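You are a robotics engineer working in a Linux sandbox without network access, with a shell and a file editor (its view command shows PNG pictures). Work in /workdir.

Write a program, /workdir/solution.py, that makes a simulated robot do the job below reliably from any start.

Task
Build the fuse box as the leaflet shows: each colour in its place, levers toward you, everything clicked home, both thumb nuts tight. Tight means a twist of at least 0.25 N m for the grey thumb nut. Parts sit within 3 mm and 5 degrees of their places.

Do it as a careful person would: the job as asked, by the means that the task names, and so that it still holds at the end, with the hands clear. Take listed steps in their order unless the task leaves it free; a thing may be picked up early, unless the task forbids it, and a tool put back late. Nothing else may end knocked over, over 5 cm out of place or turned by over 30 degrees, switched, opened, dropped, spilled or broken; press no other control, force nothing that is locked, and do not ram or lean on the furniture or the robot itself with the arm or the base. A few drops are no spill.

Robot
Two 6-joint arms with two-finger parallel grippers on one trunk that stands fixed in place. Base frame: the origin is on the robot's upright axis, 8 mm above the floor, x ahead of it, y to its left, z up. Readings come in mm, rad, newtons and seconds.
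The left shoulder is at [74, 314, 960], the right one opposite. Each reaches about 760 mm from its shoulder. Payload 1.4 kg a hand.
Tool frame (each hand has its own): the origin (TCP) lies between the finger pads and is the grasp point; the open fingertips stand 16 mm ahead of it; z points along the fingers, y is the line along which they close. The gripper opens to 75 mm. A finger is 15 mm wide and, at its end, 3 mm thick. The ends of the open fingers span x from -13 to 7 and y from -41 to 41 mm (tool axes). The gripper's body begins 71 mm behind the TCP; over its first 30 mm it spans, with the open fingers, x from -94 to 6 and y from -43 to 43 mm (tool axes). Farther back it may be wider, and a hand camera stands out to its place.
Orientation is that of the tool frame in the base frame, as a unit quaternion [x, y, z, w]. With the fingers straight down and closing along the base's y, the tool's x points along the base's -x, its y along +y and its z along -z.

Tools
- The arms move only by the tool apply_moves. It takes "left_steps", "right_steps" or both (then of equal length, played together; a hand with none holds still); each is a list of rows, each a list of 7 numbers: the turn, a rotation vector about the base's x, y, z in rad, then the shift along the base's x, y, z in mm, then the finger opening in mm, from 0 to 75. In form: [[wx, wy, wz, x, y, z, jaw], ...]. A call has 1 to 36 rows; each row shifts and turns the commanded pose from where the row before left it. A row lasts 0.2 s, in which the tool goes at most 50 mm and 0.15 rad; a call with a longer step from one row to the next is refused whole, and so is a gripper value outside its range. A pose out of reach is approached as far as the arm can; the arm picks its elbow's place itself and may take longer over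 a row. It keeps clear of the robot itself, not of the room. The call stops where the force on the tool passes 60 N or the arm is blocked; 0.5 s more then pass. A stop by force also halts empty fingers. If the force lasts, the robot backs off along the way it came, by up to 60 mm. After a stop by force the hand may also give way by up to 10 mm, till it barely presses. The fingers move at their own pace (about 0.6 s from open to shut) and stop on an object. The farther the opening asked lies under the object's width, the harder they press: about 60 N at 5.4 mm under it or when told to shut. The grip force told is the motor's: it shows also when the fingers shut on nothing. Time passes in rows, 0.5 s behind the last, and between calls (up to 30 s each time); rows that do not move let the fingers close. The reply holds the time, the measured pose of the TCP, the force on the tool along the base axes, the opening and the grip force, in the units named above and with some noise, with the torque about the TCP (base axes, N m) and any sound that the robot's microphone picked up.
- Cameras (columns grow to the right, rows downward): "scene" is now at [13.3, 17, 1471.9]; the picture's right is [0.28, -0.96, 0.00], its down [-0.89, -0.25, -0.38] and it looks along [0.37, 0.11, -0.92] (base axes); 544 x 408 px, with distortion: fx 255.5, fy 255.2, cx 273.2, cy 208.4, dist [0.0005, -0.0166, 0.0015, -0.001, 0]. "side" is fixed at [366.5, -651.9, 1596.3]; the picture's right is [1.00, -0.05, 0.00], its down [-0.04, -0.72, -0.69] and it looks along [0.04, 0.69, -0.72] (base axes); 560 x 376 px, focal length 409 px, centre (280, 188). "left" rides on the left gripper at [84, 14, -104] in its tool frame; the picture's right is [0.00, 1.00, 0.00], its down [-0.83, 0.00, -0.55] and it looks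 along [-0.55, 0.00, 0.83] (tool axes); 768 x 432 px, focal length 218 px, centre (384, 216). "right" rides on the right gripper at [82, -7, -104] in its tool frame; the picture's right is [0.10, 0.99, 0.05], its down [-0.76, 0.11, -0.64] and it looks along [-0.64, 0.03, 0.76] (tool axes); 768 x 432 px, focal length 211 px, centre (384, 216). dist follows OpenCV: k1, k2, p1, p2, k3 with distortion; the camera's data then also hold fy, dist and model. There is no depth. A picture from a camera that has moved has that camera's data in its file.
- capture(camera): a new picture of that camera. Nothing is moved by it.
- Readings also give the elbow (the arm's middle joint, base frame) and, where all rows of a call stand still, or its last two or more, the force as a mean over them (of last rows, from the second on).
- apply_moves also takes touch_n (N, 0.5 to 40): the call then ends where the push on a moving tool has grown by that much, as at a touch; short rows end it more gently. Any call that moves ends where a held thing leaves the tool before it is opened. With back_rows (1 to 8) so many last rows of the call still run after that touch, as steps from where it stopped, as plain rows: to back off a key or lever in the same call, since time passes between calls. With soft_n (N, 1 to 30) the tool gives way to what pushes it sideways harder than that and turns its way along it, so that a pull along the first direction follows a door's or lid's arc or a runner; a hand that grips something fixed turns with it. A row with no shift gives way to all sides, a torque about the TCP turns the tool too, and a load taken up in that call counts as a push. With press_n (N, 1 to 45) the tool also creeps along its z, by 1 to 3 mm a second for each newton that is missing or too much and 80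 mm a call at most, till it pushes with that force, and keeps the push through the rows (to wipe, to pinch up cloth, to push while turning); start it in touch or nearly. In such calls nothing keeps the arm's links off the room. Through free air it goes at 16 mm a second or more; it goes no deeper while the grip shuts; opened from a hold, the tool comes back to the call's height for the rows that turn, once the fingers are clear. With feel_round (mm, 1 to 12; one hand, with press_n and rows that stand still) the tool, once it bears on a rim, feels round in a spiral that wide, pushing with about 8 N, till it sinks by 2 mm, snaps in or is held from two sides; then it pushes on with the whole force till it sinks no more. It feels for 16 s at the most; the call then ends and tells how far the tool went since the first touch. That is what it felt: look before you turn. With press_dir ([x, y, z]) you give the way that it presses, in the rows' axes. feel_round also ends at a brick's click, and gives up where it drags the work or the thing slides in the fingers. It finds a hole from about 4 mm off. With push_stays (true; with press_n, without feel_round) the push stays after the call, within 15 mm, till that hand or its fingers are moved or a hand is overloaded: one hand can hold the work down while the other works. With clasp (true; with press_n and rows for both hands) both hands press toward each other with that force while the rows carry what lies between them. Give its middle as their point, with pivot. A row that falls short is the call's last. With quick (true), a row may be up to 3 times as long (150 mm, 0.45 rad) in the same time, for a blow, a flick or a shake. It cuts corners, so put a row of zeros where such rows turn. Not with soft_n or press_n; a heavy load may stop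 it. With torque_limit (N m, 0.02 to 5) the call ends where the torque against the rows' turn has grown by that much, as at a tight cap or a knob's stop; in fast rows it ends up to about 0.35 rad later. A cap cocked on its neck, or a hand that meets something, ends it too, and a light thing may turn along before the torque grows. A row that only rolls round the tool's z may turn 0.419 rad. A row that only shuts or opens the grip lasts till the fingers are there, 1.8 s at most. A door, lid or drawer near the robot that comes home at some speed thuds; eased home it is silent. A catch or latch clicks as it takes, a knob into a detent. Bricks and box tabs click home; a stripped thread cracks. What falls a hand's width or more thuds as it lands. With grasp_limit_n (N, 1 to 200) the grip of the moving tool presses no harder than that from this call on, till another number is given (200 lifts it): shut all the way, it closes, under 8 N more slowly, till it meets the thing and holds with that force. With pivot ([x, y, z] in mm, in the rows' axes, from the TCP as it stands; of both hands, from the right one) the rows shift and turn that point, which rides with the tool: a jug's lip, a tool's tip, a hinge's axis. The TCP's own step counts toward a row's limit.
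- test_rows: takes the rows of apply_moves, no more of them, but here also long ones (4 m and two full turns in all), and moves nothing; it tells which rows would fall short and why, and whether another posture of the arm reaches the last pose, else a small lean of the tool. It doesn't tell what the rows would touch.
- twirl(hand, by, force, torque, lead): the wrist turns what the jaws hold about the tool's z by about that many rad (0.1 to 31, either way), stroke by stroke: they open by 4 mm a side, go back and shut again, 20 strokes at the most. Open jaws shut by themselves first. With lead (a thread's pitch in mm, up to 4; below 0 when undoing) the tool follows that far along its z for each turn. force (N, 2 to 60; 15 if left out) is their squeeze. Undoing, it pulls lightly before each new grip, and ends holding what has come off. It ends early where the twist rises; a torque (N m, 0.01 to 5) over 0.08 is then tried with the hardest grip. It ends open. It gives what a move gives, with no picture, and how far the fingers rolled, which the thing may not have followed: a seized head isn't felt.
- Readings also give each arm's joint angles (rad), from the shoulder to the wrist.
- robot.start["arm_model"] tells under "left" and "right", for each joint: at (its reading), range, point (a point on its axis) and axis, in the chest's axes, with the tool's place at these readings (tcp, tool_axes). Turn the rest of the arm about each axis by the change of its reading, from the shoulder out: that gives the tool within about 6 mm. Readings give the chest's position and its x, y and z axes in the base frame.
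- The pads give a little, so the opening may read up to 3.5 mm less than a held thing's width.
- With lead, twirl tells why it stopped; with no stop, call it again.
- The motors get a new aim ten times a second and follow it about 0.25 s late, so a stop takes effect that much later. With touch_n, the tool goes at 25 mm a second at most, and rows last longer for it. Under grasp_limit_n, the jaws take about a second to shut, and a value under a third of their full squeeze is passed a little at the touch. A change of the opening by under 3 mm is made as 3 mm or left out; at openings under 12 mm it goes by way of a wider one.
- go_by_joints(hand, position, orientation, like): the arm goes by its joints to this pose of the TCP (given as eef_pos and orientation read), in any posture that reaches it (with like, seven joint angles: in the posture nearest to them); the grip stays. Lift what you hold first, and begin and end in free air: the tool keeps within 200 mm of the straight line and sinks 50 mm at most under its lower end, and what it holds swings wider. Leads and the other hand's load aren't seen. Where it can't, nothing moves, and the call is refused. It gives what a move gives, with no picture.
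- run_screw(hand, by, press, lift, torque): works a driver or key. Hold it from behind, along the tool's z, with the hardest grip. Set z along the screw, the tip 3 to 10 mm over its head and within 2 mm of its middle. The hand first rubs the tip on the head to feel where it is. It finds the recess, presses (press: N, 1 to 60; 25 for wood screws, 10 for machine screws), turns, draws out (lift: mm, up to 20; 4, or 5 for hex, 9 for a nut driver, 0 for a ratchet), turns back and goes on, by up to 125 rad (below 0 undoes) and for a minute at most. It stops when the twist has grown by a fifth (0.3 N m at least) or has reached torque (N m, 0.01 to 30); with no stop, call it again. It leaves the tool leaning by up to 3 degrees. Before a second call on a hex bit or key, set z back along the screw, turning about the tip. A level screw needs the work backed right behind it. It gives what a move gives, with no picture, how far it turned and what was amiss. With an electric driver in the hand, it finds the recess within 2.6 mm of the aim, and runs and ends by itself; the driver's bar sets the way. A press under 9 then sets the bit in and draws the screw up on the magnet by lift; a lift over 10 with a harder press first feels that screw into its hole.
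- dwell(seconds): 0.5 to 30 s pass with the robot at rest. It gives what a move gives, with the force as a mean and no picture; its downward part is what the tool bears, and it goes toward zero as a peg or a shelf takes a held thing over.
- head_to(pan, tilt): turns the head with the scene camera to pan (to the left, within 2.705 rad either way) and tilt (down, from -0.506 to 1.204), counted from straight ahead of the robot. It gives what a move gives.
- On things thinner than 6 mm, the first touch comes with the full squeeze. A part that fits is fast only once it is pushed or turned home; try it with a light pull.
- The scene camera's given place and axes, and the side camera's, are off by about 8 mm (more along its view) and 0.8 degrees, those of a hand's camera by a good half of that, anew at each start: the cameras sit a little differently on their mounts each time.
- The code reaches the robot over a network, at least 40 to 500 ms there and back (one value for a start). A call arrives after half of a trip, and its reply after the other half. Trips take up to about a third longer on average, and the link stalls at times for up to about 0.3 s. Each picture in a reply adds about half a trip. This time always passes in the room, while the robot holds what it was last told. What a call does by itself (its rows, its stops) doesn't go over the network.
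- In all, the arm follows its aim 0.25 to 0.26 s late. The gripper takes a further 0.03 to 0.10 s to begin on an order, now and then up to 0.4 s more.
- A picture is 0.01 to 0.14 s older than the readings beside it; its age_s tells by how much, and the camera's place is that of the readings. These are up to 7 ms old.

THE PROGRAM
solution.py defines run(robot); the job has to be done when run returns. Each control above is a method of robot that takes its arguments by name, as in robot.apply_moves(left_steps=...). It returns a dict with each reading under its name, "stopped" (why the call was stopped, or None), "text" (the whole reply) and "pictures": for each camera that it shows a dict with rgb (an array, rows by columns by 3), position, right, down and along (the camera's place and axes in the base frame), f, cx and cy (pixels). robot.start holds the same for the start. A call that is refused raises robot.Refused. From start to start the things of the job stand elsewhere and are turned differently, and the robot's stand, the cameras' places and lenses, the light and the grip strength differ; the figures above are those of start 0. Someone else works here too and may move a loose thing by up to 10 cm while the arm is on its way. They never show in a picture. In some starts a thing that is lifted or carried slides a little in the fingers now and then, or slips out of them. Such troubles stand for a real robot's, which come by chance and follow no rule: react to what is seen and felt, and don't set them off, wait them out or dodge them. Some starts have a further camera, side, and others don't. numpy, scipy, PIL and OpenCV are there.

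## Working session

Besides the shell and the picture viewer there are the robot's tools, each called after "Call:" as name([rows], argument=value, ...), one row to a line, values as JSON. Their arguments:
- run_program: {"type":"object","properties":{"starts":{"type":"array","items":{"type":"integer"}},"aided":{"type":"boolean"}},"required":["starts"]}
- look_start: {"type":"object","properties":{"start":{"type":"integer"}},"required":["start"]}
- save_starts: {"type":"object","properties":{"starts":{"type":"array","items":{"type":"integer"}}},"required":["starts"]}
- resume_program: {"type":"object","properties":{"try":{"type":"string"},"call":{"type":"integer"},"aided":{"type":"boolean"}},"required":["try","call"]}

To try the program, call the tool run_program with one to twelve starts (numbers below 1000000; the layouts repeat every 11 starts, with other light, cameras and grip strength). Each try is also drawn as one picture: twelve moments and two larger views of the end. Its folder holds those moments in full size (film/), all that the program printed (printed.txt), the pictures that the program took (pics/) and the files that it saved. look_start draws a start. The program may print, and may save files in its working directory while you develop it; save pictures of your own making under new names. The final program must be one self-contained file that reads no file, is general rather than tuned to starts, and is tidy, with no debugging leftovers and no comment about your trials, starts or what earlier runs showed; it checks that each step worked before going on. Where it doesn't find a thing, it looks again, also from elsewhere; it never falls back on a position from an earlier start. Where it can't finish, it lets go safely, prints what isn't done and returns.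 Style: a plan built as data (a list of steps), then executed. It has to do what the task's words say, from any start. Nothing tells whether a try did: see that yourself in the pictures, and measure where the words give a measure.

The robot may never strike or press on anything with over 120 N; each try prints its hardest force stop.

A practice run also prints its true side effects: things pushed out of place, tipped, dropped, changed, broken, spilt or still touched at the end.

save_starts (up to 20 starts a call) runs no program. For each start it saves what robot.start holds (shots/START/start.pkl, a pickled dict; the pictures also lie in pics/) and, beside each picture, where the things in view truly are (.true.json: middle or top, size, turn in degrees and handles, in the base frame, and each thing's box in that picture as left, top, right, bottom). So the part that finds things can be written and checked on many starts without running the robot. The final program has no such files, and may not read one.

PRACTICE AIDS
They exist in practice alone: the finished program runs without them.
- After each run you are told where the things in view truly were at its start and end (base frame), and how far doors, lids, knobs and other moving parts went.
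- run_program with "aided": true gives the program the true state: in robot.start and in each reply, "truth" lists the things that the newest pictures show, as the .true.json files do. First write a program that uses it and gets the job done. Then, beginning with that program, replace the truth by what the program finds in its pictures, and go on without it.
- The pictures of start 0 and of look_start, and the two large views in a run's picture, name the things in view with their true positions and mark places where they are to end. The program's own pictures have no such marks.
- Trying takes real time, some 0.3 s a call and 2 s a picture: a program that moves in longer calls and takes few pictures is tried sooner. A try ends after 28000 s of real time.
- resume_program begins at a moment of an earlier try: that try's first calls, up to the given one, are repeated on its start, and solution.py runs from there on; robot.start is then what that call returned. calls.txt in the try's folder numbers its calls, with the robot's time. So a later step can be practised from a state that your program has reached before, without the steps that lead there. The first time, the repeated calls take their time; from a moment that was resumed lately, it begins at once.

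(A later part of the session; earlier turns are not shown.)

```bash
cd /workdir && cat src/k_job.py src/c2_kinds.py
```

```text
# --------------------------------------------------------------------------------------------
# The job
# --------------------------------------------------------------------------------------------

@dataclass(frozen=True)
class Step:
    kind: str
    place: tuple            # in the box
    entry: float            # the height over its place at which the part is lined up
    aside: float = 0.0      # how far to the right it stays until then, to pass its neighbour
    release: float = 0.0    # the height at which it is let go, if the fingers cannot follow it down
    push: tuple = None      # the point on it where fingertips can push it home
    snaps: bool = False     # whether it clicks when it is home
    proud: float = 1.6      # how high it may stand before that push without being caught on a rim
    on: str = None          # the fitted part that bears it, if that has some play
    hinders: str = None     # parts that it might shut in, and that are moved out of its lee first
    thread: float = 0.0     # the height from which it is screwed down


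def device_step(kind, slot, entry=8):
    return Step(kind, (slot * PITCH, 0, 6.2), entry, aside=4, push=(0, 3, 64), snaps=True, proud=4.5)


PLAN = [
    Step('grommet', (-43.5, 80.25, 5), 20, release=8, push=(0, 0, 16.2)),
    Step('grommet', (43.5, 80.25, 5), 20, release=8, push=(0, 0, 16.2)),
    Step('earth bar', (0, EARTH_Y, 15.8), 12, push=(0, 0, 15), snaps=True, proud=3.5),
    device_step('switch', -4.5),
    *[device_step(colour, slot) for slot, colour in enumerate(ROW[:-1], -3)],
    device_step(ROW[-1], 5, entry=22),
    Step('brown busbar', (0, -39.1, 48.8), 9, push=(0, 0, 11)),
    Step('blue busbar', (0, 39.1, 48.8), 9, push=(0, 0, 11)),
    Step('cover', (0, 0, 22.3), 19, push=(0, -30, 42.9), hinders='nut'),
    Step('strip', (0, STRIP_Y, 65.2), 5, push=(0, 0, 9.8), snaps=True, proud=4.5, on='cover'),
    Step('nut', (-STUD_X, STUD_Y, 65.2), 16, release=7, thread=7),
    Step('nut', (STUD_X, STUD_Y, 65.2), 16, release=7, thread=7),
]


def run(robot):
    fitter, steps = Fitter(robot), list(PLAN)
    try:
        fitter.survey()
        while steps and fitter.bring(steps[0]):
            steps.pop(0)
        fitter.withdraw()
    except Setback as trouble:
        print(trouble)
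    print('Not fitted: ' + ', '.join(step.kind for step in steps) if steps else 'The fuse box is built.')


@dataclass
class Patch:
    """A box on a part whose two sides along `axis` can be pinched."""
    axis: str
    x: object
    y: object
    z: object
    cost: float = 0.0
    skews: str = ''         # an axis about which the fingers may be askew at first, as the part will follow


@dataclass
class Kind:
    solids: list
    count: int = 1
    paints: tuple = ()      # the colours that it is sought by
    rests: tuple = ()       # the ways in which it can lie, upright first
    twins: tuple = ()       # the turns that leave it as it was
    patches: tuple = ()
    heft: float = 0.01      # cost for each mm that it is held off its middle
    lays: tuple = ()        # the ways in which it is safely laid down, if not all of them
    gaps: tuple = ()        # of a comb, whose teeth can be pinched in pairs

    @cached_property
    def look_alikes(self):
        """The turns about its middle that change it, but leave it in about the same space."""
        shape, found = Shape(self.solids), [np.eye(4)]
        size = shape.high - shape.low
        for R in Rotation.create_group('O').as_matrix():
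            known = any(np.allclose((T @ twin)[:3, :3], R, atol=1e-6) for T in found for twin in self.twins)
            if not known and abs(abs(R @ size) - size).max() < 14:
                found.append(shift(shape.middle) @ pose(R) @ shift(-shape.middle))
        return found[1:]

    def unlikeliness(self, T):
        """Log odds against a pose: things seldom lie on their heads."""
        return 0.5 * (max((T @ twin)[2, 2] for twin in self.twins) < -0.7)


UPRIGHT = (np.eye(4),)
HALF_TURN = UPRIGHT + (turn('z', 180),)
ROLLED = UPRIGHT + (turn('x', 90), turn('x', 180))


def device_kind(solids, count, paint, half):
    patches = [Patch('y', half, 21.6, (42.6, 64)), Patch('x', half, 21.6, (40, 64), 0.5),
               Patch('x', half, 43.5, (5, 42.6), 1)]
    patches += [Patch('z', half, (k * 21.6, k * 43.5), (0, 42.6), 1) for k in (-1, 1)]
    return Kind(solids, count, (paint,), UPRIGHT + (turn('y', 90), turn('y', -90)), UPRIGHT, patches, 0.02)


def busbar_kind(colour):
    teeth = np.arange(-4, 5) * PITCH
    patches = [Patch('y', 78.1, 2.8, (0, 11), 0, 'x')]
    patches += [Patch('z', (x - 6, x + 6), 2.8, (-7.7, 11), 1, 'y') for x in teeth[[0, 1, 7, 8]]]
    return Kind(busbar_model(colour), 1, (colour,), ROLLED, HALF_TURN, patches,
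                lays=(turn('x', 90), turn('x', -90)), gaps=tuple(teeth[1:] - PITCH / 2))


KINDS = {
    'board': Kind(board_model()),
    'base': Kind(base_model()),
    'cover': Kind(cover_model(), 1, ('white',), UPRIGHT, UPRIGHT,
                  [Patch('x', (k * 108.8, k * 119.4), (-37.4, 13.3), (42.9, 57)) for k in (-1, 1)], 0.03),
    'strip': Kind(strip_model(), 1, ('red', 'yellow'), ROLLED[:2] + (turn('x', -90),), UPRIGHT,
                  [Patch('y', 95.7, 7.7, (0, 9.8)), Patch('y', 95.7, 7.7, (3, 9.8)), Patch('z', 95.7, 7.7, (0, 9.8))]),
    **{colour: device_kind(breaker_model(colour, top), ROW.count(colour), colour, 8.35)
       for colour, top in dict(blue=69.6, red=70.6, yellow=68.6, green=67.6, orange=66.7).items()},
    'blue busbar': busbar_kind('blue'),
    'brown busbar': busbar_kind('brown'),
    'earth bar': Kind(earth_model(), 1, ('fir',), ROLLED, HALF_TURN,
                      [Patch('y', 53, 5.5, (0, 10.7)), Patch('z', 48.4, 5.5, (0, 15))]),
    'grommet': Kind(grommet_model(), 2, ('black',), ROLLED[:2],
                    HALF_TURN + tuple(shift(0, 0, 16.2) @ turn(axis, 180) for axis in 'xy'),
                    [Patch(axis, 17.2, 5.6, (0, 16.2), cost) for axis, cost in dict(y=0, x=1.5, z=1).items()]),
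    'switch': device_kind(switch_model(), 1, 'white', 17),
    'nut': Kind(nut_model(), 2, ('slate',), ROLLED[::2], tuple(turn('z', a) for a in range(0, 360, 30)),
                [Patch('y', 7, 13, (6.3, 17))], 0.1),
}
```

```bash
cd /workdir && cat src/h_plan.py
```

```text
# --------------------------------------------------------------------------------------------
# Free space, grasps and routes
# --------------------------------------------------------------------------------------------

def skin(solids, spacing):
    """Points all over the faces of some solids."""
    points = []
    for low, high, _ in solids:
        sides = [(low[i - 1], low[i], high[i], high[i - 1]) for i in range(len(low))]
        for a, b, c, d in sides + [ring[::len(ring) // 4] for ring in (low, high)]:
            u, v = (np.linspace(0, 1, int(np.linalg.norm(ends, axis=1).max() / spacing) + 2)
                    for ends in ([b - a, c - d], [d - a, c - b]))
            u, v = u[:, None, None], v[:, None]
            points.append(((a + u * (b - a)) * (1 - v) + (d + u * (c - d)) * v).reshape(-1, 3))
    return np.unique(np.vstack(points).round(1), axis=0).astype(np.float32)


@cache
def hand_points():
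    """Groups of points on a shut hand: where, how they move with the opening, and which margins they want."""
    body = palm_model(0)[2:] + [block((68, 97), 24, (-122, -88), 'hand'), drum(-44, 0, 42, (-205, -130), 'hand', 8)]
    groups = [(skin(fingers_model(0, [0]), 3), 0.5, (0, 1, 2)), (skin(fingers_model(0, [1]), 5), 0.5, (0, 1, 2)),
              (skin(fingers_model(0, [2, 3]), 10), 0.5, (2, 3, 3)), (skin(body, 16), 0, (3, 4, 4))]
    return [(points.T, np.sign(points[:, 1]) * np.float32(rate), margins) for points, rate, margins in groups]


class Relief:
    """The heights of some items over a grid of 1 mm, grown by each of several margins (aside, up)."""
    MARGINS = ((1, 0), (2, 0), (4, 0), (8, 8), (16, 16))

    def __init__(self, items, frame):
        self.into = inv(frame)
        corners = np.vstack([apply(self.into @ T, shape.corners) for shape, T in items])
        self.into = shift(*(20 - np.floor(corners.min(0)[:2])), 0) @ self.into
        heights = np.full((np.ptp(corners, axis=0)[:2] + 42).astype(int), -1e4, np.float32)
        for shape, T in items:
            corners, planes = apply(self.into @ T, shape.corners), shape.planes @ inv(self.into @ T)
            for s in range(len(shape.solids)):
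                self._raise(heights, corners[slice(*shape.first_corner[s:s + 2])],
                            planes[slice(*shape.first_face[s:s + 2])])
        self.grown = [cv2.dilate(heights, np.ones((2 * aside + 1,) * 2, np.uint8)) + up for aside, up in self.MARGINS]

    @staticmethod
    def _raise(heights, corners, planes):
        (x0, y0, _), (x1, y1, _) = corners.min(0).astype(int), corners.max(0).astype(int) + 2
        x, y = np.ogrid[x0:x1, y0:y1]
        outline = cv2.convexHull(corners[:, :2].astype(np.float32))[:, 0]
        top = np.full((x1 - x0, y1 - y0), corners[:, 2].max(), np.float32)
        for a, b, c, d in planes[planes[:, 2] > 0.2]:
            np.minimum(top, -a / c * x - (b * y + d) / c, out=top)
        for (ax, ay), (bx, by) in zip(outline, np.roll(outline, -1, 0)):
            top[(bx - ax) * (y - ay) < (by - ay) * (x - ax)] = -1e4
        np.maximum(heights[x0:x1, y0:y1], top, out=heights[x0:x1, y0:y1])

    def _over(self, points, margins):
        """For each margin, the heights over it of points given by pose, axis and point."""
        rows, columns = self.grown[0].shape
        x, y = (np.clip(points[:, k] + 0.5, 0, top - 1).astype(np.int32) for k, top in enumerate((rows, columns)))
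        cell = x * columns + y
        return [points[:, 2] - self.grown[m].take(cell) for m in margins]

    def over(self, poses, points, margin):
        M = self.into @ poses
        return self._over(M[:, :3, :3] @ points.T + M[:, :3, 3:], [margin])[0]

    def cost(self, poses, openings, least=0):
        """How tight it is for a hand at each pose: zero if it is well clear, infinite if it would touch."""
        M, openings = (self.into @ poses)[:, :3].astype(np.float32), np.broadcast_to(np.float32(openings), len(poses))
        cost = np.zeros(len(poses))
        for points, rate, margins in hand_points():
            left = np.flatnonzero(np.isfinite(cost))
            places = M[left, :, :3] @ points + M[left, :, 3:] + (M[left, :, 1] * openings[left, None])[..., None] * rate
            touch, tight, near = (h.min(1) for h in self._over(places, [max(m, least) for m in margins]))
            cost[left] += np.where(touch < 0, np.inf, 1.5 * (tight < 0) + 0.7 * (near < 0))
        return cost


TIP = 14.8
PAD = np.array([[-5.9, TIP], [5.8, TIP], [7.6, 1.8], [-17.5, 1.8]])     # its outline in the tool's x and z
PAD_MIDDLE = np.array([-1.5, 0, 8.5])


class Grasps:
    """The ways to hold a kind of part: tool poses in its frame, with widths, openings and costs."""

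    def __init__(self, kind, scale):
        self.shape = Shape(kind.solids, scale)
        found = [grasp for patch in kind.patches for grasp in self._on_patch(patch, scale)]
        teeth = [grasp for x in kind.gaps for grasp in self._on_teeth(x, scale)]
        self.poses, self.widths, self.skews, self.costs = map(np.array, zip(*found, *teeth))
        self.by_teeth = np.arange(len(self.poses)) >= len(found)
        self.openings = np.maximum(self.widths + 9, 15)
        self.points = self.poses[:, :3] @ [*PAD_MIDDLE, 1]
        self.costs += kind.heft * np.linalg.norm(self.points - self.shape.middle, axis=1)

    @staticmethod
    def _on_patch(patch, scale):
        ranges = np.array([span(patch.x), span(patch.y), span(patch.z)]) * scale
        axis = 'xyz'.index(patch.axis)
        plane, width = [(axis + 1) % 3, (axis + 2) % 3], np.ptp(ranges[axis])
        pad = np.mgrid[-17:8, -0.5:TIP:1].reshape(2, -1).T
        pad = pad[(pad[:, 0] > 0.9 * pad[:, 1] - 19.1) & (pad[:, 0] < 7.9 - 0.14 * pad[:, 1])]
        sizes = np.ptp(ranges[plane], axis=1)
        enough = min(70, 0.25 * sizes.prod(), 5 * sizes.min())
        for angle, sign in itertools.product(np.arange(24) * 15 * DEG, (-1, 1)):
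            y, z = sign * np.eye(3)[axis], [np.cos(angle), np.sin(angle)] @ np.eye(3)[plane]
            R = np.c_[np.cross(y, z), y, z]
            choices = []
            for k in plane:
                size, ahead = np.ptp(ranges[k]), np.sign(z[k])
                count = 1 if size < 36 else 3 if size < 90 else 7
                spots = ranges[k].mean() + (np.arange(count) - count // 2) * (size - 16) / max(count - 1, 1)
                choices.append(list(spots - R[k] @ PAD_MIDDLE))
                if size < 36 and abs(z[k]) > 0.2:
                    lead = (ahead * PAD @ R[k, ::2]).max()
                    depths = [size - 0.7, size - 2.5] if size < 15 else [7, 11, 15]
                    choices[-1] += [ranges[k].mean() + ahead * (depth - size / 2 - lead) for depth in depths]
            for place in itertools.product(*choices):
                on = pad @ R[plane][:, ::2].T + place
                on = on[((on > ranges[plane, 0]) & (on < ranges[plane, 1])).all(1)]
                if len(on) >= enough:
                    G = pose(R, ranges.mean(1))
                    G[plane, 3] = place
                    yield G, width, patch.skews, patch.cost + 150 / len(on)

    @staticmethod
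    def _on_teeth(x, scale):
        """Fingertips beside two teeth of a comb that lies flat, just clear of the ground and of its back."""
        for lean, heading in itertools.product(range(16, 46, 3), (90, -90)):
            T = turn('z', heading) @ turn('y', 180 - lean)
            _, y, z = apply(T, skin(fingers_model(0, [0]), 0.5)).T
            T = shift(x * scale, 2.2 - y[z < z.min() + 5.2].min(), 0.5 - 2.8 * scale - z.min()) @ T
            yield turn('x', -90) @ T, (PITCH + 5.6) * scale, '', 9.0

    @cache
    def _open(self, up):
        R = pose(Rotation.align_vectors([UP], [up])[0].as_matrix())
        return np.isfinite(Relief([(self.shape, R)], np.eye(4)).cost(R @ self.poses, self.openings))

    def askew(self, T, degrees):
        """Tool poses and openings for a part at T, swung about a line through the pads where that is allowed."""
        tools, pads = T @ self.poses, apply(T, self.points)
        for axis, direction in zip('xy', T[:3].T):
            some = self.skews == axis
            tools[some, :3, :3] = spin(direction * degrees * DEG) @ tools[some, :3, :3]
        tools[:, :3, 3] = pads - tools[:, :3, :3] @ PAD_MIDDLE
        return tools, self.openings + (self.skews == 'y') * 14 * abs(np.tan(degrees * DEG))

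    def open_at(self, T):
        """Which grasps can be reached from above, as far as the part itself goes, when it has this pose."""
        k = np.argmax(abs(T[2, :3]))
        return self._open(tuple(np.eye(3)[k] * np.sign(T[2, k]))) & (self.poses[:, :3, 2] @ T[2, :3] < -0.2)


@cache
def grasps_of(kind, scale):
    return Grasps(KINDS[kind], scale)


def sits_well(world, part):
    """Whether a part sits in the fingers about as its grasp has it."""
    pads = shift(PAD_MIDDLE)
    distance, angle = apart(inv(part.rel) @ pads, grasps_of(part.kind, world.scale).poses[part.grasp] @ pads)
    return distance < 4 and angle < 7


def flat_pose(world, part):
    """A part's pose, set exactly on the ground, if it is seen to lie there on its broadest face."""
    T, size = part.pose, part.shape.high - part.shape.low
    normal = T[:3, size.argmin()] * np.sign(T[2, size.argmin()])
    centre = np.r_[part.centre[:2], world.ground(part.centre)[0] + size.min() / 2]
    flat = pose(spin(np.cross(normal, UP)) @ T[:3, :3], centre) @ shift(-part.shape.middle)
    return flat if normal[2] > 0.98 and abs(apply(flat - T, part.shape.corners)[:, 2]).max() < 5 else None


def raised(T, height):
    return shift(0, 0, height) @ T


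def reach_cost(hand, poses):
    q, margin = hand.reach(poses)
    return np.where((margin > 3) & (np.sin(q[..., 4]) > 0.3), 10 / np.maximum(margin, 3), np.inf)


BALLS = np.array([[-2, 0, 5, 16], [-10, 0, -20, 23], [-20, 0, -50, 33], [-38, 0, -86, 69], [-42, 0, -160, 66],
                  [80, 0, -105, 28]], float)     # centres and radii of balls that hold a hand


def hand_balls(poses):
    return [(poses[:, :3] @ [x, y, z, 1], radius) for x, y, z, radius in BALLS]


def arm_balls(side, poses):
    points = linkage(side, joints(side, poses)[0])[1]
    return hand_balls(poses) + [(points[:, 2] + k / 5 * (points[:, 3] - points[:, 2]), radius)
                                for k, radius in enumerate((75, 55, 50, 58, 78, 82))]


def least_gap(first, second):
    """The least distance between two sets of balls, for each pair of their poses."""
    return np.min([cdist(a, b) - r - s for a, r in first for b, s in second], axis=0)


@dataclass
class Leg:
    """One action on a part's way: 'drag', 'pick', 'lay', 'pass' or 'fit'."""
    action: str
    pose: np.ndarray = None     # of the part; for 'fit' it is counted from the part's place
    hand: Hand = None           # the hand that takes it
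    grasp: int = None
    skew: float = 0.0
    tool: np.ndarray = None     # the tool's pose on it, and the way by which it is dragged
    way: np.ndarray = None
    cost: float = 0.0
    then: 'Leg' = None          # what follows if the part comes to sit in the fingers as meant


class Route:
    """Finds the next leg for a part toward a goal, or with none, into a hand.

    A hold is a hand and a grasp; costs are arrays over all holds."""
    DRAG, LAY, PASS = 3.0, 6.0, 14.0

    def __init__(self, world, part, goal=None, shunned=()):
        self.world, self.part, self.goal, self.kind = world, part, goal, KINDS[part.kind]
        self.grasps, self.hands = grasps_of(part.kind, world.scale), list(world.hands.values())
        self.relief, self.poses = world.relief([part]), self.grasps.poses.copy()
        self.taking = self.grasps.costs + np.zeros((2, 1))
        for hand, grasp in shunned:
            self.taking[self.hands.index(hand)] += 4 * np.exp(-self.unlike(self.poses[grasp]) / 15)
        self.held, self.flat = None, flat_pose(world, part)
        if part.parent in self.hands:
            self.held = self.hands.index(part.parent), part.grasp
            if not sits_well(world, part):
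                self.poses[part.grasp] = inv(part.rel)

    def unlike(self, G):
        return np.linalg.norm((self.poses - G)[:, :3] * [30, 30, 30, 1], axis=(1, 2))

    def at(self, T, relief, skew=None):
        """The cost of each hold when the part has this pose."""
        cost, some = np.full((2, len(self.poses)), np.inf), self.grasps.open_at(T)
        tools, openings = T @ self.poses, self.grasps.openings
        if skew is not None:
            tools, openings = self.grasps.askew(T, skew)
            tools, some = off_ground(self.world, tools, openings), some & ((self.grasps.skews != '') | (skew == 0))
        if self.held:
            own = tools[self.held[1]]
            some[self.held[1]] = own[2, 2] < -0.1 and abs(own[2, 1]) < 0.45
        some = np.flatnonzero(some)
        for i, hand in enumerate(self.hands):
            cost[i, some] = np.maximum(reach_cost(hand, tools[some]), reach_cost(hand, raised(tools[some], 35)))
        if relief:
            some = np.flatnonzero(np.isfinite(cost).any(0))
            cost[:, some] += np.maximum(relief.cost(tools[some], openings[some]), relief.cost(tools[some], self.grasps.widths[some]))
        return cost + 1.5 * (1 + tools[:, 2, 2])

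    def pick_ups(self, place, skews=(0, -6, 6, -13, 13, -20, 20, -27, 27, -34, 34)):
        """The ways to take the part from a place: its pose (or a twin), a skew, and the costs."""
        return [(place @ twin, skew, self.at(place @ twin, self.relief, skew) + self.taking + skew ** 2 / 100)
                for twin in self.kind.twins for skew in (skews if any(self.grasps.skews) else [0])]

    def hindered_by(self, item):
        """Whether the part could hardly be taken from where it lies if this item stood about, too."""
        relief = self.world.relief([self.part], [item])
        return min((self.at(self.part.pose @ twin, relief, 0) + self.taking).min() for twin in self.kind.twins) > 6

    def slides(self):
        """The ways in which the part can slide over level ground, each in two stretches; short ones first."""
        shape, axes = self.part.shape, self.world.board.pose[:3, :2].T
        foot = apply(self.flat, skin([block(*zip(shape.low + 4, shape.high - 4), 'hand')], 8)) * [1, 1, 0]
        foot[:, 2] -= np.percentile(self.relief.over(np.eye(4)[None], foot, 0), 45, method='nearest')
        grid = np.moveaxis(np.mgrid[-70:71, -20:21], 0, -1) * 10
        poses = np.array([shift(step @ axes) for step in grid.reshape(-1, 2)])
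        close, wide = (self.relief.over(poses, foot, margin).reshape(*grid.shape[:2], -1) for margin in (0, 4))
        overhang = (close > 2.5).mean(2)
        narrow = (close.min(2) > -0.6) & (overhang <= 1.1 * overhang[70, 20])
        roomy = narrow & (wide.min(2) > -16.6)

        def reached(free, axis):
            blocks = np.cumsum(~free, axis)
            return free & (blocks == blocks.take([free.shape[axis] // 2], axis))

        ways = []
        for first, second in ((0, 1), (1, 0)):
            ends = reached(narrow, first).take([narrow.shape[second] // 2], second) & (reached(roomy, second) | (grid[..., second] == 0))
            ways += [(end[first] * axes[first], end[second] * axes[second]) for end in grid[ends] if end[first] and not (end % 20).any()]
        return sorted(ways, key=lambda way: np.linalg.norm(way, axis=1).sum())

    def drag(self, limit):
        """A leg that slides the part toward a place where it is taken at a cost under the limit."""
        best = None
        for way in self.slides():
            cost = self.DRAG + np.linalg.norm(way, axis=1).sum() / 60
            if cost + self.taking.min() > limit:
                break
            cost += min(costs.min() for *_, costs in self.pick_ups(shift(sum(way)) @ self.flat, (0, -20, 20)))
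            leg = cost < limit and self.fingertip_leg(way[0])
            if leg:
                best, limit, leg.cost = leg, cost, cost + self.LAY
        return best

    def fingertip_leg(self, way):
        """The leg in which a fingertip on the part's bulkiest solid draws it farthest along a straight way."""
        shape, T, legs = self.part.shape, self.flat, []
        centre, half = (a[np.argmax(shape.boxes[1].prod(1))] for a in shape.boxes)
        length, ahead = min(np.linalg.norm(way), 200), unit(way)
        points = np.unique(centre + np.outer(np.linspace(-1, 1, 9), np.maximum(half - 13.5, 0) * (half == half.max())), axis=0)
        points = apply(T, points) - 0.3 * (shape.high - shape.low).min() * ahead     # so that it does not tip over
        points[:, 2] -= Relief([(shape, T)], np.eye(4)).over(np.eye(4)[None], points, 2)[0]
        for hand in self.hands:
            tools = np.vstack([on_tiptoe(facing(hand.side, point + ahead * length / 3) @ LEANS, point) for point in points])
            costs = np.zeros(len(tools))
            for distance in np.arange(0, length + 1, 10):
                poses = shift(ahead * distance) @ tools
                cost = np.maximum(reach_cost(hand, poses), reach_cost(hand, raised(poses, -12))) + 3 * (1 + tools[:, 2, 2])
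                cost[np.isfinite(cost)] += self.relief.cost(poses[np.isfinite(cost)], 0, 1)
                tools, costs = tools[np.isfinite(cost)], np.maximum(cost, costs)[np.isfinite(cost)]
                tools, costs = tools[np.argsort(costs)[:600]], np.sort(costs)[:600]
                if distance and len(costs):
                    legs.append(Leg('drag', T, hand, tool=tools[0], way=ahead * distance, cost=costs[0] + 8 * length / distance))
        return min(legs, key=lambda leg: leg.cost, default=None)

    def free_places(self, rest):
        """Poses on free level ground for the part, lying in this way."""
        shape, board = self.part.shape, self.world.board.pose
        spots = np.mgrid[250:520:20, -460:461:20, 0:1].reshape(3, -1).T.astype(float)
        spots[:, 2] = self.world.ground(spots)[0]
        poses = np.array([shift(spot) for spot in spots])
        ring = skin([drum(0, 0, min(shape.radius, 60) + 45, (30, 31), 'hand', 8)], 25)
        crowded = 90 * (self.relief.over(poses, ring, 4).min(1) < 0)
        foot = skin([block(*abs(apply(rest, shape.corners)[:, :2]).max(0), (0, 0), 'hand')], 12)
        for heading in range(0, 360, 30):
            poses[:, :3, :3] = (board @ turn('z', heading))[:3, :3]
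            level = self.relief.over(poses, foot, 3).min(1) > -9
            borne = self.relief.over(poses, foot * 0.9, 0).max(1) < 1
            for anchor in ([350, 0], [360, 220], [360, -220]):
                cost = np.where(level & borne, np.linalg.norm(spots[:, :2] - anchor, axis=1) + crowded, np.inf)
                if np.isfinite(cost.min()):
                    yield poses[np.argmin(cost)] @ rest

    def resting(self, turned):
        """The pose of the part, so turned, on level ground at the origin."""
        T = pose(turned[:3, :3]) @ shift(-self.part.shape.middle)
        return raised(T, -apply(T, self.part.shape.corners)[:, 2].min())

    def lay_bys(self):
        """Poses in which the part could be laid to be taken anew, with rough costs."""
        floor = Relief([(Shape([block(270, 270, (-9, 0), 'wood')]), np.eye(4))], np.eye(4))
        for rest in map(self.resting, self.kind.lays or self.kind.rests):
            low = floor.cost(rest @ self.poses, self.grasps.openings)
            yield from ((T, self.at(T, None) + low) for T in self.free_places(rest))

    def put_down(self):
        """A leg that lays a held part on free ground, as low as it can be brought, however it then falls."""
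        hand, found = self.part.parent, []
        for pitch in range(-60, 46, 15):
            rest = self.resting(turn('y', 180 - pitch) @ self.part.rel)
            rest = raised(rest, max(2 - apply(rest @ inv(self.part.rel), hand.fingers.shape.corners)[:, 2].min(), 0))
            poses = np.array(list(self.free_places(rest))).reshape(-1, 4, 4)
            tools = poses @ inv(self.part.rel)
            costs = reach_cost(hand, tools) + self.relief.cost(tools, hand.width + 9) + apply(rest, self.part.shape.middle)[2] / 3
            found += [Leg('lay', T, cost=cost) for T, cost in zip(poses, costs)]
        return min(found, key=lambda leg: leg.cost)

    def passes(self, givers, value):
        """For the holds in `givers`: the cost onward if the other hand takes the part in the air, and how."""
        air = np.tile(shift(420, 0, self.world.board.pose[2, 3] + 190), (500, 1, 1))
        air[:, :3, :3] = Rotation.random(len(air), random_state=0).as_matrix()
        air = air @ shift(-self.part.shape.middle)
        cost, legs = np.full(value.shape, np.inf), {}
        for i, j in ((0, 1), (1, 0)):
            onward = value[j] + self.taking[j]
            gives, takes = np.flatnonzero(givers[i]), np.argsort(onward)[:min(300, np.isfinite(onward).sum())]
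            if not len(gives) or not len(takes):
                continue
            ease = []
            for hand, some in ((self.hands[i], gives), (self.hands[j], takes)):
                tools = air[:, None] @ self.poses[some]
                inward = -np.sign(ROOT[hand.side][1]) * tools[..., 1, 2]
                easy = (tools[..., 2, 2] < -0.15) & (inward > 0.1) & (tools[..., 0, :] @ [*WRIST - 60 * UP, 1] > 240)
                for back in (0, 60):
                    easy[easy] = reach_cost(hand, tools[easy] @ shift(0, 0, -back)) < 0.4
                ease.append(easy)
            common = ease[0].T.astype(np.float32) @ ease[1]
            room = least_gap(hand_balls(self.poses[gives]), hand_balls(self.poses[takes]))
            total = np.where((common > 0) & (room > 3), onward[takes] + 15 / np.maximum(room, 3) + 2 / (common + 1), np.inf)
            for a, b in enumerate(total.argmin(1)):
                cost[i, gives[a]] = total[a, b] + self.PASS
                legs[i, gives[a]] = Leg('pass', air[np.argmax(ease[0][:, a] & ease[1][:, b])], self.hands[j], takes[b])
        return cost, legs

    def next_leg(self):
        pick_ups = [] if self.held else self.pick_ups(self.part.pose if self.flat is None else self.flat)
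        start = np.min([cost for *_, cost in pick_ups] + [self.taking + np.inf], axis=0)
        if self.held:
            start[self.held] = 0
        elif self.flat is not None and start.min() > self.taking.min() + self.DRAG + 2 and (leg := self.drag(start.min())):
            return leg
        value, leg_for = min(self.stages(start), key=lambda stage: (start + stage[0]).min())
        hold = np.unravel_index(np.argmin(start + value), start.shape)
        if not np.isfinite((start + value)[hold]):
            return None
        if self.held:
            leg = leg_for(hold)
        else:
            T, skew, _ = min(pick_ups, key=lambda way: way[2][hold])
            leg = Leg('pick', T, self.hands[hold[0]], hold[1], skew, then=leg_for(hold))
        leg.cost = (start + value)[hold]
        return leg

    def stages(self, start):
        """The costs onward with ever more changes of hold, each with a function that tells the first leg."""
        if self.goal is None:
            return [(0, lambda hold: None)]
        off_middle = np.linalg.norm((self.grasps.points - self.part.shape.middle)[:, :2], axis=1)
        ends = np.array([self.at(self.goal @ twin, self.relief) for twin in self.kind.twins])
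        ends += 0.03 * (off_middle - off_middle.min()) + 2 * (1 + self.poses[:, 2, 2])
        value = ends.min(0)
        stages = [(value, lambda hold: Leg('fit', self.kind.twins[ends[:, hold[0], hold[1]].argmin()]))]
        if (start + value).min() > start.min() + value.min() + self.LAY or not np.isfinite((start + value).min()):
            stages += self.detours(start, value)
        return stages

    def detours(self, start, direct):
        """The stages in which the part is laid down and taken anew, or passed from hand to hand."""
        poses, costs = map(np.array, zip(*self.lay_bys()))
        checked, stages = set(), []

        def lay(value):
            while True:
                onward = (costs + value + self.taking).min((1, 2)) + self.LAY
                total = costs + onward[:, None, None]
                best = np.argmin((total + start).min((1, 2)))
                if best in checked:
                    stages.append((total.min(0), lambda hold: Leg('lay', poses[total[:, hold[0], hold[1]].argmin()])))
                    return np.minimum(value, total.min(0))
                checked.add(best)
                costs[best] = self.at(poses[best], self.relief)

        once = lay(direct)
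        value = lay(once)
        if (start + value).min() > start.min() + direct.min() + self.PASS + self.LAY:
            givers = np.isfinite(start) | np.isfinite(costs).any(0) & (self.taking < self.taking.min() + 5)
            cost, legs = self.passes(givers & (once > direct.min() + self.PASS), once)
            stages.append((cost, lambda hold: legs[hold]))
            lay(lay(np.minimum(value, cost)))
        return stages


def facing(side, point):
    """The tool at a point, fingers down, camera toward the arm's root."""
    x, y, _ = np.asarray(point) - ROOT[side]
    return shift(point) @ turn('z', np.arctan2(y, x) / DEG) @ turn('y', 180)


LEANS = np.array([turn('x', side) @ turn('y', -pitch) @ turn('z', roll) for side in (0, -12, 12, -24, 24)
                  for pitch in range(0, 57, 4) for roll in range(-105, 106, 15)])      # of a tool that faces a point


def lowest_tip(tools):
    """The point (tool frame) with which the shut fingertips would touch level ground."""
    return np.clip(-8 * tools[..., 2, :3], -1, 1) * [5.8, 2.4, 0] + TIP * UP


def on_tiptoe(tools, point):
    """The tool poses, shifted so that their shut fingertips touch a point."""
    tools = tools.copy()
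    tools[:, :3, 3] = point - np.einsum('nij,nj->ni', tools[:, :3, :3], lowest_tip(tools))
    return tools


def off_ground(world, tools, openings):
    """The tool poses, raised a little where the fingertips would scrape."""
    tools, cant = tools.copy(), abs(tools[:, 2, 1])
    tips = tools[:, 2, 3] + (tools[:, 2, :3:2] @ PAD.T).min(1) - cant * (openings / 2 + 3.4)
    tools[:, 2, 3] += np.clip(world.ground(tools[:, :3] @ [0, 0, TIP, 1])[0] + 0.2 - tips, 0, 1.5 + 12 * cant)
    return tools
```

```bash
cd /workdir && cat src/g_world.py src/c_models.py
```

```text
# --------------------------------------------------------------------------------------------
# What is where: one Kalman filter over the arms' errors and the poses of all things
# --------------------------------------------------------------------------------------------

STATES = 1 + 6 * 32     # the kit's scale, then blocks of six numbers


def spread(mm, degrees, level=1.0):
    """Six standard deviations.  A small `level` is for a thing that stays flat on what bears it."""
    return np.array([mm, mm, mm * level, degrees * DEG * level, degrees * DEG * level, degrees * DEG])


class Frame:
    """An uncertain pose, kept relative to whatever carries it."""

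    def __init__(self, slot, parent=None, rel=None):
        self.slot, self.parent, self.rel = slot, parent, rel

    @property
    def pose(self):
        return self.parent.pose @ self.rel if self.parent else self.rel

    def motion(self):
        """How each state moves this frame."""
        J = self.parent.motion() if self.parent else np.zeros((6, STATES))
        J[:, self.slot] += screws(self.pose)
        return J

    def correct(self, change):
        if self.rel is not None:
            self.rel = self.rel @ twist(change[self.slot])


class Thing(Frame):
    """A frame with a shape.  `shown` edge points were looked for last, and the share `support` found."""

    def __init__(self, slot, kind, shape):
        super().__init__(slot)
        self.kind, self.shape, self.shown, self.support = kind, shape, 0, 0.0
        self.last_place = self.grasp = self.grip_width = None
        self.doubts = np.zeros(1)       # the log odds of each look-alike of its pose

    @property
    def centre(self):
        return apply(self.pose, self.shape.middle)

    @property
    def seen(self):
        return self.shown >= 12 and self.support >= 0.16


class Arm:
    """An arm whose joints truly stand off their readings, by an offset and by sagging."""

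    def __init__(self, slot, side):
        self.slot, self.side = slot, side
        self.errors = np.r_[np.zeros(6), 0, 0.08, 0, 0.32, 0.15, 0] * DEG
        self.q = self.pose = self.screws = None

    def bends(self, q):
        return self.errors[:6] + self.errors[6:] * torques(self.side, q)

    def read(self, q):
        self.q = q
        self.pose, points, axes = linkage(self.side, q + self.bends(q))
        self.screws = np.c_[np.cross(points, axes), axes].T

    def motion(self):
        J = np.zeros((6, STATES))
        J[:, self.slot] = np.c_[self.screws, self.screws * torques(self.side, self.q)]
        return J

    def correct(self, change):
        self.errors = self.errors + change[self.slot]
        self.read(self.q)


class Hand(Frame):
    """The true tool frame of an arm, with its camera and its fingers."""

    def __init__(self, world, side, start):
        super().__init__(world.claim(), Arm(world.claim(12), side), np.eye(4))
        self.side, self.arm, self.width = side, self.parent, None
        self.mount = inv(reading_pose(start, side)) @ View(start['pictures'][side]).told
        self.camera = Frame(world.claim(), self, self.mount)
        self.fingers = Thing(world.claim(), 'fingers', None)
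        self.fingers.parent, self.fingers.rel = self, np.eye(4)
        self.gain, self.palette = np.ones(3, np.float32), np.array(list(PAINTS.values()), np.float32)
        self.read(start)
        self.looked_from, self.aim, self.jaw = self.arm.q, self.reached, 75.0

    def read(self, reading):
        self.reached = reading_pose(reading, self.side)
        self.arm.read(joints(self.side, self.reached)[0])
        self.open_to(reading[self.side + '_gripper_width'])
        self.force = np.array(reading.get(self.side + '_mean force', reading[self.side + '_wrist_force']))
        self.torque = np.array(reading[self.side + '_ft_torque'])

    def open_to(self, width):
        if self.width is None or abs(width - self.width) > 0.05:
            self.width = width
            self.fingers.shape, self.palm = Shape(fingers_model(width, range(3))), Shape(palm_model(width))

    def reach(self, T):
        """The joint readings that put the tool truly at these poses, and the margin of reach."""
        if T.ndim > 2:
            return joints(self.side, T, self.arm.bends(STRETCHED))
        T = T @ inv(self.rel)
        return joints(self.side, T, self.arm.bends(joints(self.side, T, self.arm.bends(self.arm.q))[0]))

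    def items(self):
        return [(self.fingers.shape, self.pose), (self.palm, self.pose)]


def reading_pose(reading, side):
    return pose(Rotation.from_quat(reading[side + '_orientation']).as_matrix(), reading[side + '_eef_pos'])


class World:
    def __init__(self, start):
        self.scale, self.cov, self.claimed = 1.0, np.zeros((STATES, STATES)), 1
        self.hands = {side: Hand(self, side, start) for side in SIDES}
        self.chance = np.random.default_rng(0)
        self.table, self.trunk = Shape(table_model()), Shape(trunk_model())
        self.leaflet, self.leaflet_rel = Shape(leaflet_model(230, 'unknown')), shift(-45, 238, TABLE_Z)
        self.things = [Thing(self.claim(), name, Shape(kind.solids))
                       for name, kind in KINDS.items() for _ in range(kind.count)]
        self.board, self.base, *self.parts = self.things

    def claim(self, count=6):
        self.claimed += count
        return slice(self.claimed - count, self.claimed)

    def doubt(self):
        """Keeps the estimates of the arms, the board and the base, but trusts them no more than at first."""
        deviations = np.zeros(STATES)
        deviations[0] = 0.03
        for hand in self.hands.values():
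            deviations[hand.arm.slot] = np.array([2, 1, 1, 2.5, 2, 2.5, 0, 0.04, 0.08, 0.1, 0.3, 0]) * DEG
            deviations[hand.camera.slot] = spread(3.5, 0.5)
        deviations[self.board.slot] = spread(20, 3) * [1, 1, 0.6, 0, 0, 1]
        deviations[self.base.slot] = spread(1.5, 1, 0.05)
        self.cov = np.diag(deviations ** 2)

    def known(self):
        return [thing for thing in self.things if thing.rel is not None]

    def kit_shapes(self):
        return [self.base.shape, self.board.shape, self.table]

    def scenery(self):
        return [(self.trunk, np.eye(4)), (self.table, self.board.pose), (self.leaflet, self.board.pose @ self.leaflet_rel)]

    def held_by(self, hand):
        return next((part for part in self.known() if part.parent is hand), None)

    def items(self, without=()):
        """What stands and lies about, as shapes with poses."""
        resting = [thing for thing in self.known() if thing not in without and not isinstance(thing.parent, Hand)]
        return [(thing.shape, thing.pose) for thing in resting] + self.scenery()

    def moving_items(self):
        held = [part for part in self.known() if isinstance(part.parent, Hand)]
        return [(part.shape, part.pose) for part in held] + [item for hand in self.hands.values() for item in hand.items()]

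    def relief(self, without=(), extra=()):
        return Relief([*self.items(without), *extra], self.board.pose @ turn('z', rotvec(self.base.rel)[2] / DEG))

    def ground(self, points):
        """The height of the board or table under points, and whether they are over the open table."""
        x, y, _ = apply(inv(self.board.pose), points).T / self.scale
        on_board = (abs(x) < BOARD_X) & (y > BOARD_Y[0]) & (y < BOARD_Y[1])
        level = self.board.pose[2, 3] + np.where(on_board, BOARD_Z * self.scale, TABLE_Z)
        return level, (x > -620) & (x < 560) & (points[..., 0] > 200) & (y < np.where(abs(x + 45) < 245, 255, 330))

    def put(self, thing, T, parent, deviations, about=None):
        """Gives a thing a new pose and carrier."""
        thing.parent, thing.rel = parent, inv(parent.pose) @ T if parent else T
        self.cov[thing.slot] = self.cov[:, thing.slot] = 0
        self.loosen(thing, deviations, about)

    def lose(self, thing):
        thing.last_place = thing.centre
        thing.parent = thing.rel = None
        self.cov[thing.slot] = self.cov[:, thing.slot] = 0

    def loosen(self, frame, deviations, about=None):
        """Allows for a motion along and about the axes of `about` (by default upright, at its centre)."""
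        A = screws(inv(frame.pose) @ (shift(frame.centre) if about is None else about)) * deviations
        self.cov[frame.slot, frame.slot] += A @ A.T

    def relative_motion(self, frame, other):
        return screws(inv(frame.pose)) @ (frame.motion() - other.motion())

    def correct(self, change):
        for hand in self.hands.values():
            for frame in (hand.arm, hand, hand.camera):
                frame.correct(change)
        for thing in self.things:
            thing.correct(change)
        if change[0]:
            self.scale *= 1 + change[0]
            for thing in self.things:
                thing.shape = Shape(KINDS[thing.kind].solids, self.scale)

    def fix_scale(self):
        self.cov -= np.outer(self.cov[0], self.cov[0]) / self.cov[0, 0]
        self.cov[0] = self.cov[:, 0] = 0

    def enter(self, hand, view):
        """Puts the hand where it took the view.  What is unexplained of its pose fades as it moves."""
        hand.arm.read(joints(hand.side, view.told @ inv(hand.mount))[0])
        for each in self.hands.values():
            keep = 0.95 * np.exp(-np.linalg.norm(each.arm.q - each.looked_from) / 0.6)
            each.rel, each.looked_from = twist(keep * gap(np.eye(4), each.rel)), each.arm.q
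            self.cov[each.slot] *= keep
            self.cov[:, each.slot] *= keep
            self.loosen(each, spread(0.6, 0.2) * np.sqrt(1 - keep ** 2), each.pose @ shift(WRIST))
        view.pose = hand.camera.pose

    def assume(self, hand, thing, T):
        """Shifts the estimates so that the hand's camera has the thing about where T appears now."""
        J = self.relative_motion(thing, hand.camera)
        S = J @ self.cov @ J.T + np.diag(spread(3, 3, 5) ** 2)
        self.correct(self.cov @ J.T @ np.linalg.solve(S, gap(np.eye(4), inv(thing.pose) @ T)))

    def catch_up(self, hand, view, thing):
        """Follows a thing that has slid, on what bears it or between the fingers.  Tells whether it has."""
        others = [item for item in self.items() + self.moving_items() if item[0] is not thing.shape]
        if isinstance(thing.parent, Hand):
            about, steps = thing.parent.pose @ shift(PAD_MIDDLE), np.array([10, 0, 10, 0, 25 * DEG, 0])
        else:
            about, steps = shift(thing.centre), np.array([16, 16, 0, 0, 0, 14 / thing.shape.radius])

        def edges(T, reach):
            item = thing.shape, T
            return Edges(Drawing(view, [item] + others, view.window([item], 8)), 0, reach)

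        def fitted(T, rounds):
            for size, reach in rounds:
                found = edges(T, reach)
                if len(found.points) < 20:
                    return T, 0.0
                T = T @ twist(found.likeliest(T, (screws(inv(T) @ about) * steps * size)[:, steps > 0]))
            A = screws(inv(T) @ about) * spread(1.2, 1.2)
            return T, adjust([[edges(T, 3)]], [T], np.zeros(6), A @ A.T)[2][0]

        (near, stayed), (far, slid) = fitted(thing.pose, [(0.12, 4)]), fitted(thing.pose, [(1, 28), (0.3, 10)])
        if slid < max(1.15 * stayed + 0.02, 0.22) or max(apart(near, far)) < 1.5:
            return False
        thing.rel = inv(thing.parent.pose) @ far
        self.loosen(thing, steps * 0.15, about)
        return True

    def observe(self, hand, view):
        """Fits everything that the view shows to its edges, and corrects the estimates by that."""
        moved, things = np.zeros(STATES), [hand.fingers] + self.known()
        others = [(hand.palm, hand.pose)] + self.scenery()
        others += [item for other in self.hands.values() if other is not hand for item in other.items()]
        for limit in (12, 10, 8, 6, 4, 3):
            view.pose, others[0] = hand.camera.pose, (hand.palm, hand.pose)
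            drawing = Drawing(view, [(thing.shape, thing.pose) for thing in things] + others)
            sights = {thing: self._sight(hand, thing, drawing, i, limit) for i, thing in enumerate(things)}
            used = [thing for thing in things if thing.shown >= 12]
            while used:
                J = np.vstack([sights[thing][0] for thing in used])
                S = J @ self.cov @ J.T + np.diag(np.tile(spread(0.2, 0.15) ** 2, len(used)))
                x, information, support = adjust([[sights[t][1]] for t in used], [t.pose for t in used], -J @ moved, S)
                for thing, share in zip(used, support):
                    thing.support = share
                if all(thing.seen for thing in used) or abs(x).max() > 8:
                    break
                used = [thing for thing in used if thing.seen]
            if not used:
                self.correct(-moved)
                break
            change = self.cov @ J.T @ np.linalg.solve(S, x + J @ moved) - moved
            self.correct(change)
            moved += change
            if abs(x.reshape(-1, 6) * [1, 1, 1, 50, 50, 50]).max() < 1.2:
                break
        if used:
            gain = J.T @ information @ np.linalg.solve(np.eye(len(S)) + S @ information, J)
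            self.cov -= self.cov @ (gain + gain.T) / 2 @ self.cov
        view.pose, view.own = hand.camera.pose, self.moving_items()

    def _sight(self, hand, thing, drawing, index, limit):
        """How the states move a thing in the picture, and its edges, sought as far off as it may be."""
        J = self.relative_motion(thing, hand.camera)
        eye = apply(inv(thing.pose), drawing.view.pose[:3, 3])
        if thing is not hand.fingers:
            J[:3, 0] = eye
        variance = np.diag(J @ self.cov @ J.T)
        doubt = np.sqrt(variance[:3].max() + variance[3:].max() * min(thing.shape.radius, 150) ** 2)
        edges = Edges(drawing, index, int(np.clip(2 + 2.5 * doubt * drawing.view.f / np.linalg.norm(eye), 3, limit)))
        thing.shown, thing.support = len(edges.points), 0.0
        return J, edges


# --------------------------------------------------------------------------------------------
# Models.  Each part is given as it stands in the finished box: x to the right, y away, z up.
# --------------------------------------------------------------------------------------------

PAINTS = dict(
    unknown=(130, 130, 130), white=(214, 214, 212), table=(104, 126, 107), wood=(182, 161, 131),
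    oak=(125, 92, 66), mat=(58, 60, 64), steel=(172, 175, 183), grey=(162, 165, 171),
    slate=(122, 126, 132), ink=(75, 74, 72), black=(56, 57, 58), hand=(65, 64, 62),
    brass=(185, 162, 90), copper=(165, 105, 70), brown=(114, 78, 63), red=(180, 76, 78),
    blue=(80, 112, 178), yellow=(210, 180, 72), green=(78, 132, 84), orange=(218, 130, 76),
    fir=(54, 101, 56), bronze=(138, 105, 46), zinc=(165, 166, 170), hole=(22, 22, 22))
PAINT = {name: number for number, name in enumerate(PAINTS)}
FICKLE = [PAINT[name] for name in ('brass', 'steel', 'bronze', 'zinc', 'hole')]      # their colours tell nothing

ROW = ['red', 'blue', 'yellow', 'blue', 'red', 'yellow', 'blue', 'green', 'orange']
PITCH = 17.4
BOARD_X, BOARD_Y, BOARD_Z, TABLE_Z = 415.2, (-106, 202.2), -2.8, -11.1
STUD_X, STUD_Y, STUD_TOP = 108.3, 55.85, 78.3
EARTH_Y, STRIP_Y = -61.0, -45.2


def table_model():
    outline = np.array([[-640, -360, 0], [565, -360, 0], [565, 85, 0], [190, 420, 0], [-640, 420, 0]], float)
    return [(outline - 30 * UP, outline + TABLE_Z * UP, 'table')]


def leaflet_model(half, paint):
    return moved(turn('x', -30), [block(half, (0, 2), (0, 1.414 * half), paint)])


def trunk_model():
    return [block((-200, 180), 420, (700, 905), 'unknown'), block((0, 130), 230, (800, 1500), 'unknown')]


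def board_model():
    holders = [block((k * 53.5, k * 68.2), (y + j * 1.9, y + j * 5.3), (BOARD_Z, 7.9), 'oak')
               for k in (-1, 1) for j in (-1, 1) for y in (133.5, 183.6)]
    return [block(BOARD_X, BOARD_Y, (TABLE_Z, BOARD_Z), 'wood'), block(139.9, 96.1, (BOARD_Z, -1.8), 'mat')] + holders


def base_model():
    walls = (5, 22.1)
    solids = [block(123.59, 82.09, (-1.8, 5), 'white'), block(123.6, (-82.1, -78.4), walls, 'white'),
              block(29.3, (78.4, 82.1), walls, 'white'), block(96.4, 16.6, (10.4, 11.4), 'steel'),
              block(53.8, (EARTH_Y - 5.8, EARTH_Y + 5.8), (5, 16.1), 'grey')]
    for k in (-1, 1):
        solids += [block((k * 120, k * 123.6), 78.4, walls, 'white'),
                   block((k * 57.7, k * 123.6), (78.4, 82.1), walls, 'white'),
                   block((k * 96.4, k * 103.7), 18.8, (5, 25.7), 'grey'),
                   block((k * 53.8, k * 58.3), (EARTH_Y - 7.5, EARTH_Y + 7.5), (5, 25.7), 'grey'),
                   drum(k * STUD_X, STUD_Y, 6.7, (5, 62.3), 'white'),
                   drum(k * STUD_X, STUD_Y, 2.5, (62.3, STUD_TOP), 'brass', 8)]
        solids += [block((k * 38.8, k * 48), (EARTH_Y + j * 6.5, EARTH_Y + j * 9.1), (5, 21.9), 'grey')
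                   for j in (-1, 1)]
        solids += [decal((x - 0.63, x + 0.63), (k * 24.8, k * 40.9), 7.1, 'ink') for x in np.arange(-3.5, 5) * PITCH]
    return solids + [decal((x - 7.5, x + 7.5), 2.7, 11.4, 'black') for x in np.arange(-3, 4) * 28.95]


def housing(half, colour, pocket):
    """The body that all devices on the rail share; `pocket` is where the busbars' teeth go in."""
    solids = [block(half, 43.5, (5.2, 42.6), 'white'), block(half, 21.6, (42.6, 64), 'white'),
              decal(half, (3, 21.6), 64, colour), block(half, (21.6, 21.66), (56.4, 64), colour)]
    for k in (-1, 1):
        solids.append(block(half, (k * 17.3, k * 43.5), (0, 5.2), 'white'))
        if pocket is not None:
            solids.append(decal((pocket - 3.8, pocket + 3.8), (k * 37.6, k * 40.7), 42.6, 'black'))
    return solids


def breaker_model(colour, lever_top):
    return housing(8.35, colour, None if colour == 'orange' else 0) + [
        decal(6.3, (-16.3, -2), 64, 'black'), block(5.4, (-15, -9), (64, lever_top), colour)]


def switch_model():
    return housing(17, 'black', PITCH / 2) + [
        decal(6.3, (-16.3, -2), 64, 'black'), block(5.4, (-15, -9), (64, 71.3), 'black'),
        block((9.4, 15.2), (-15, -6.5), (64, 66), 'yellow')]


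def busbar_model(colour):
    teeth = [block((x - 2.8, x + 2.8), 0.7, (-7.7, 0), 'copper') for x in np.arange(-4, 5) * PITCH]
    return [block(78.1, 2.8, (0, 11), colour)] + teeth


def earth_model():
    screws = [drum(x, 0, 2.6, (14.8, 16.3), 'zinc', 8) for x in np.arange(-4, 5) * 10.65]
    return [block(53.1, 5.6, (0, 10.7), 'fir'), block(48.3, 3.9, (10.7, 14.8), 'bronze')] + screws


def grommet_model():
    flanges = [block(17.1, (k * 2.6, k * 5.6), (0, 16.2), 'black') for k in (-1, 1)]
    return [block(13.6, 2.6, (0, 16.1), 'black')] + flanges


def strip_model():
    fields = [(-5.5, -3.5, 'ink')] + [(i - 3.5, i - 2.5, colour) for i, colour in enumerate(ROW)]
    return [block(95.7, 7.7, (0, 9.8), 'white')] + [
        decal((a * PITCH + 1.1, b * PITCH - 1.1), (0.9, 6.5), 9.8, colour) for a, b, colour in fields]


def nut_model():
    return [drum(0, 0, 13, (5.9, 17), 'slate'), drum(0, 0, 8.1, (0, 5.9), 'slate', 12),
            drum(0, 0, 2.75, (-0.06, 17.06), 'hole', 8)]


def cover_model():
    solids, skirt, top, rim = [], (0, 40), (40, 42.9), (42.9, 45.3)
    for k in (-1, 1):
        solids += [block(123.7, (k * 22.2, k * 81.9), top, 'white'), block((k * 96.5, k * 123.7), 22.2, top, 'white'),
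                   block(123.7, (k * 79, k * 81.9), skirt, 'white'), block((k * 121, k * 123.7), 79, skirt, 'white'),
                   block((k * 108.8, k * 119.4), (-37.4, 13.3), (42.9, 57.4), 'grey'),
                   block(98.4, (STRIP_Y + k * 8.45, STRIP_Y + k * 10.3), rim, 'grey'),
                   block((k * 96.3, k * 98.4), (STRIP_Y - 8.45, STRIP_Y + 8.45), rim, 'grey'),
                   drum(k * STUD_X, STUD_Y, 4, (42.9, 42.96), 'ink', 8)]
    return solids


def fingers_model(opening, levels):
    """The fingers between some of their cross sections, which are counted from the tip."""
    sections = [(14.8, (-5.9, 5.8), 0.1, 2.4), (1.8, (-17.5, 7.6), 0.15, 3.4), (-16, (-32.4, 7.6), 1, 7.2),
                (-40, (-51.5, 8.4), 1.9, 16.5), (-64, (-76, 8.4), 3, 25)]
    rings = {k: [oblong(x, (k * (opening / 2 + inner), k * (opening / 2 + outer)), z)
                 for z, x, inner, outer in sections] for k in (-1, 1)}
    return [(ring[i + 1], ring[i], 'hand') for ring in rings.values() for i in levels]


def palm_model(opening):
    return fingers_model(opening, [3]) + [block((-94, 8), 45, (-92, -62), 'hand'),
                                          drum(-44, 0, 29, (-195, -92), 'hand')]
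```

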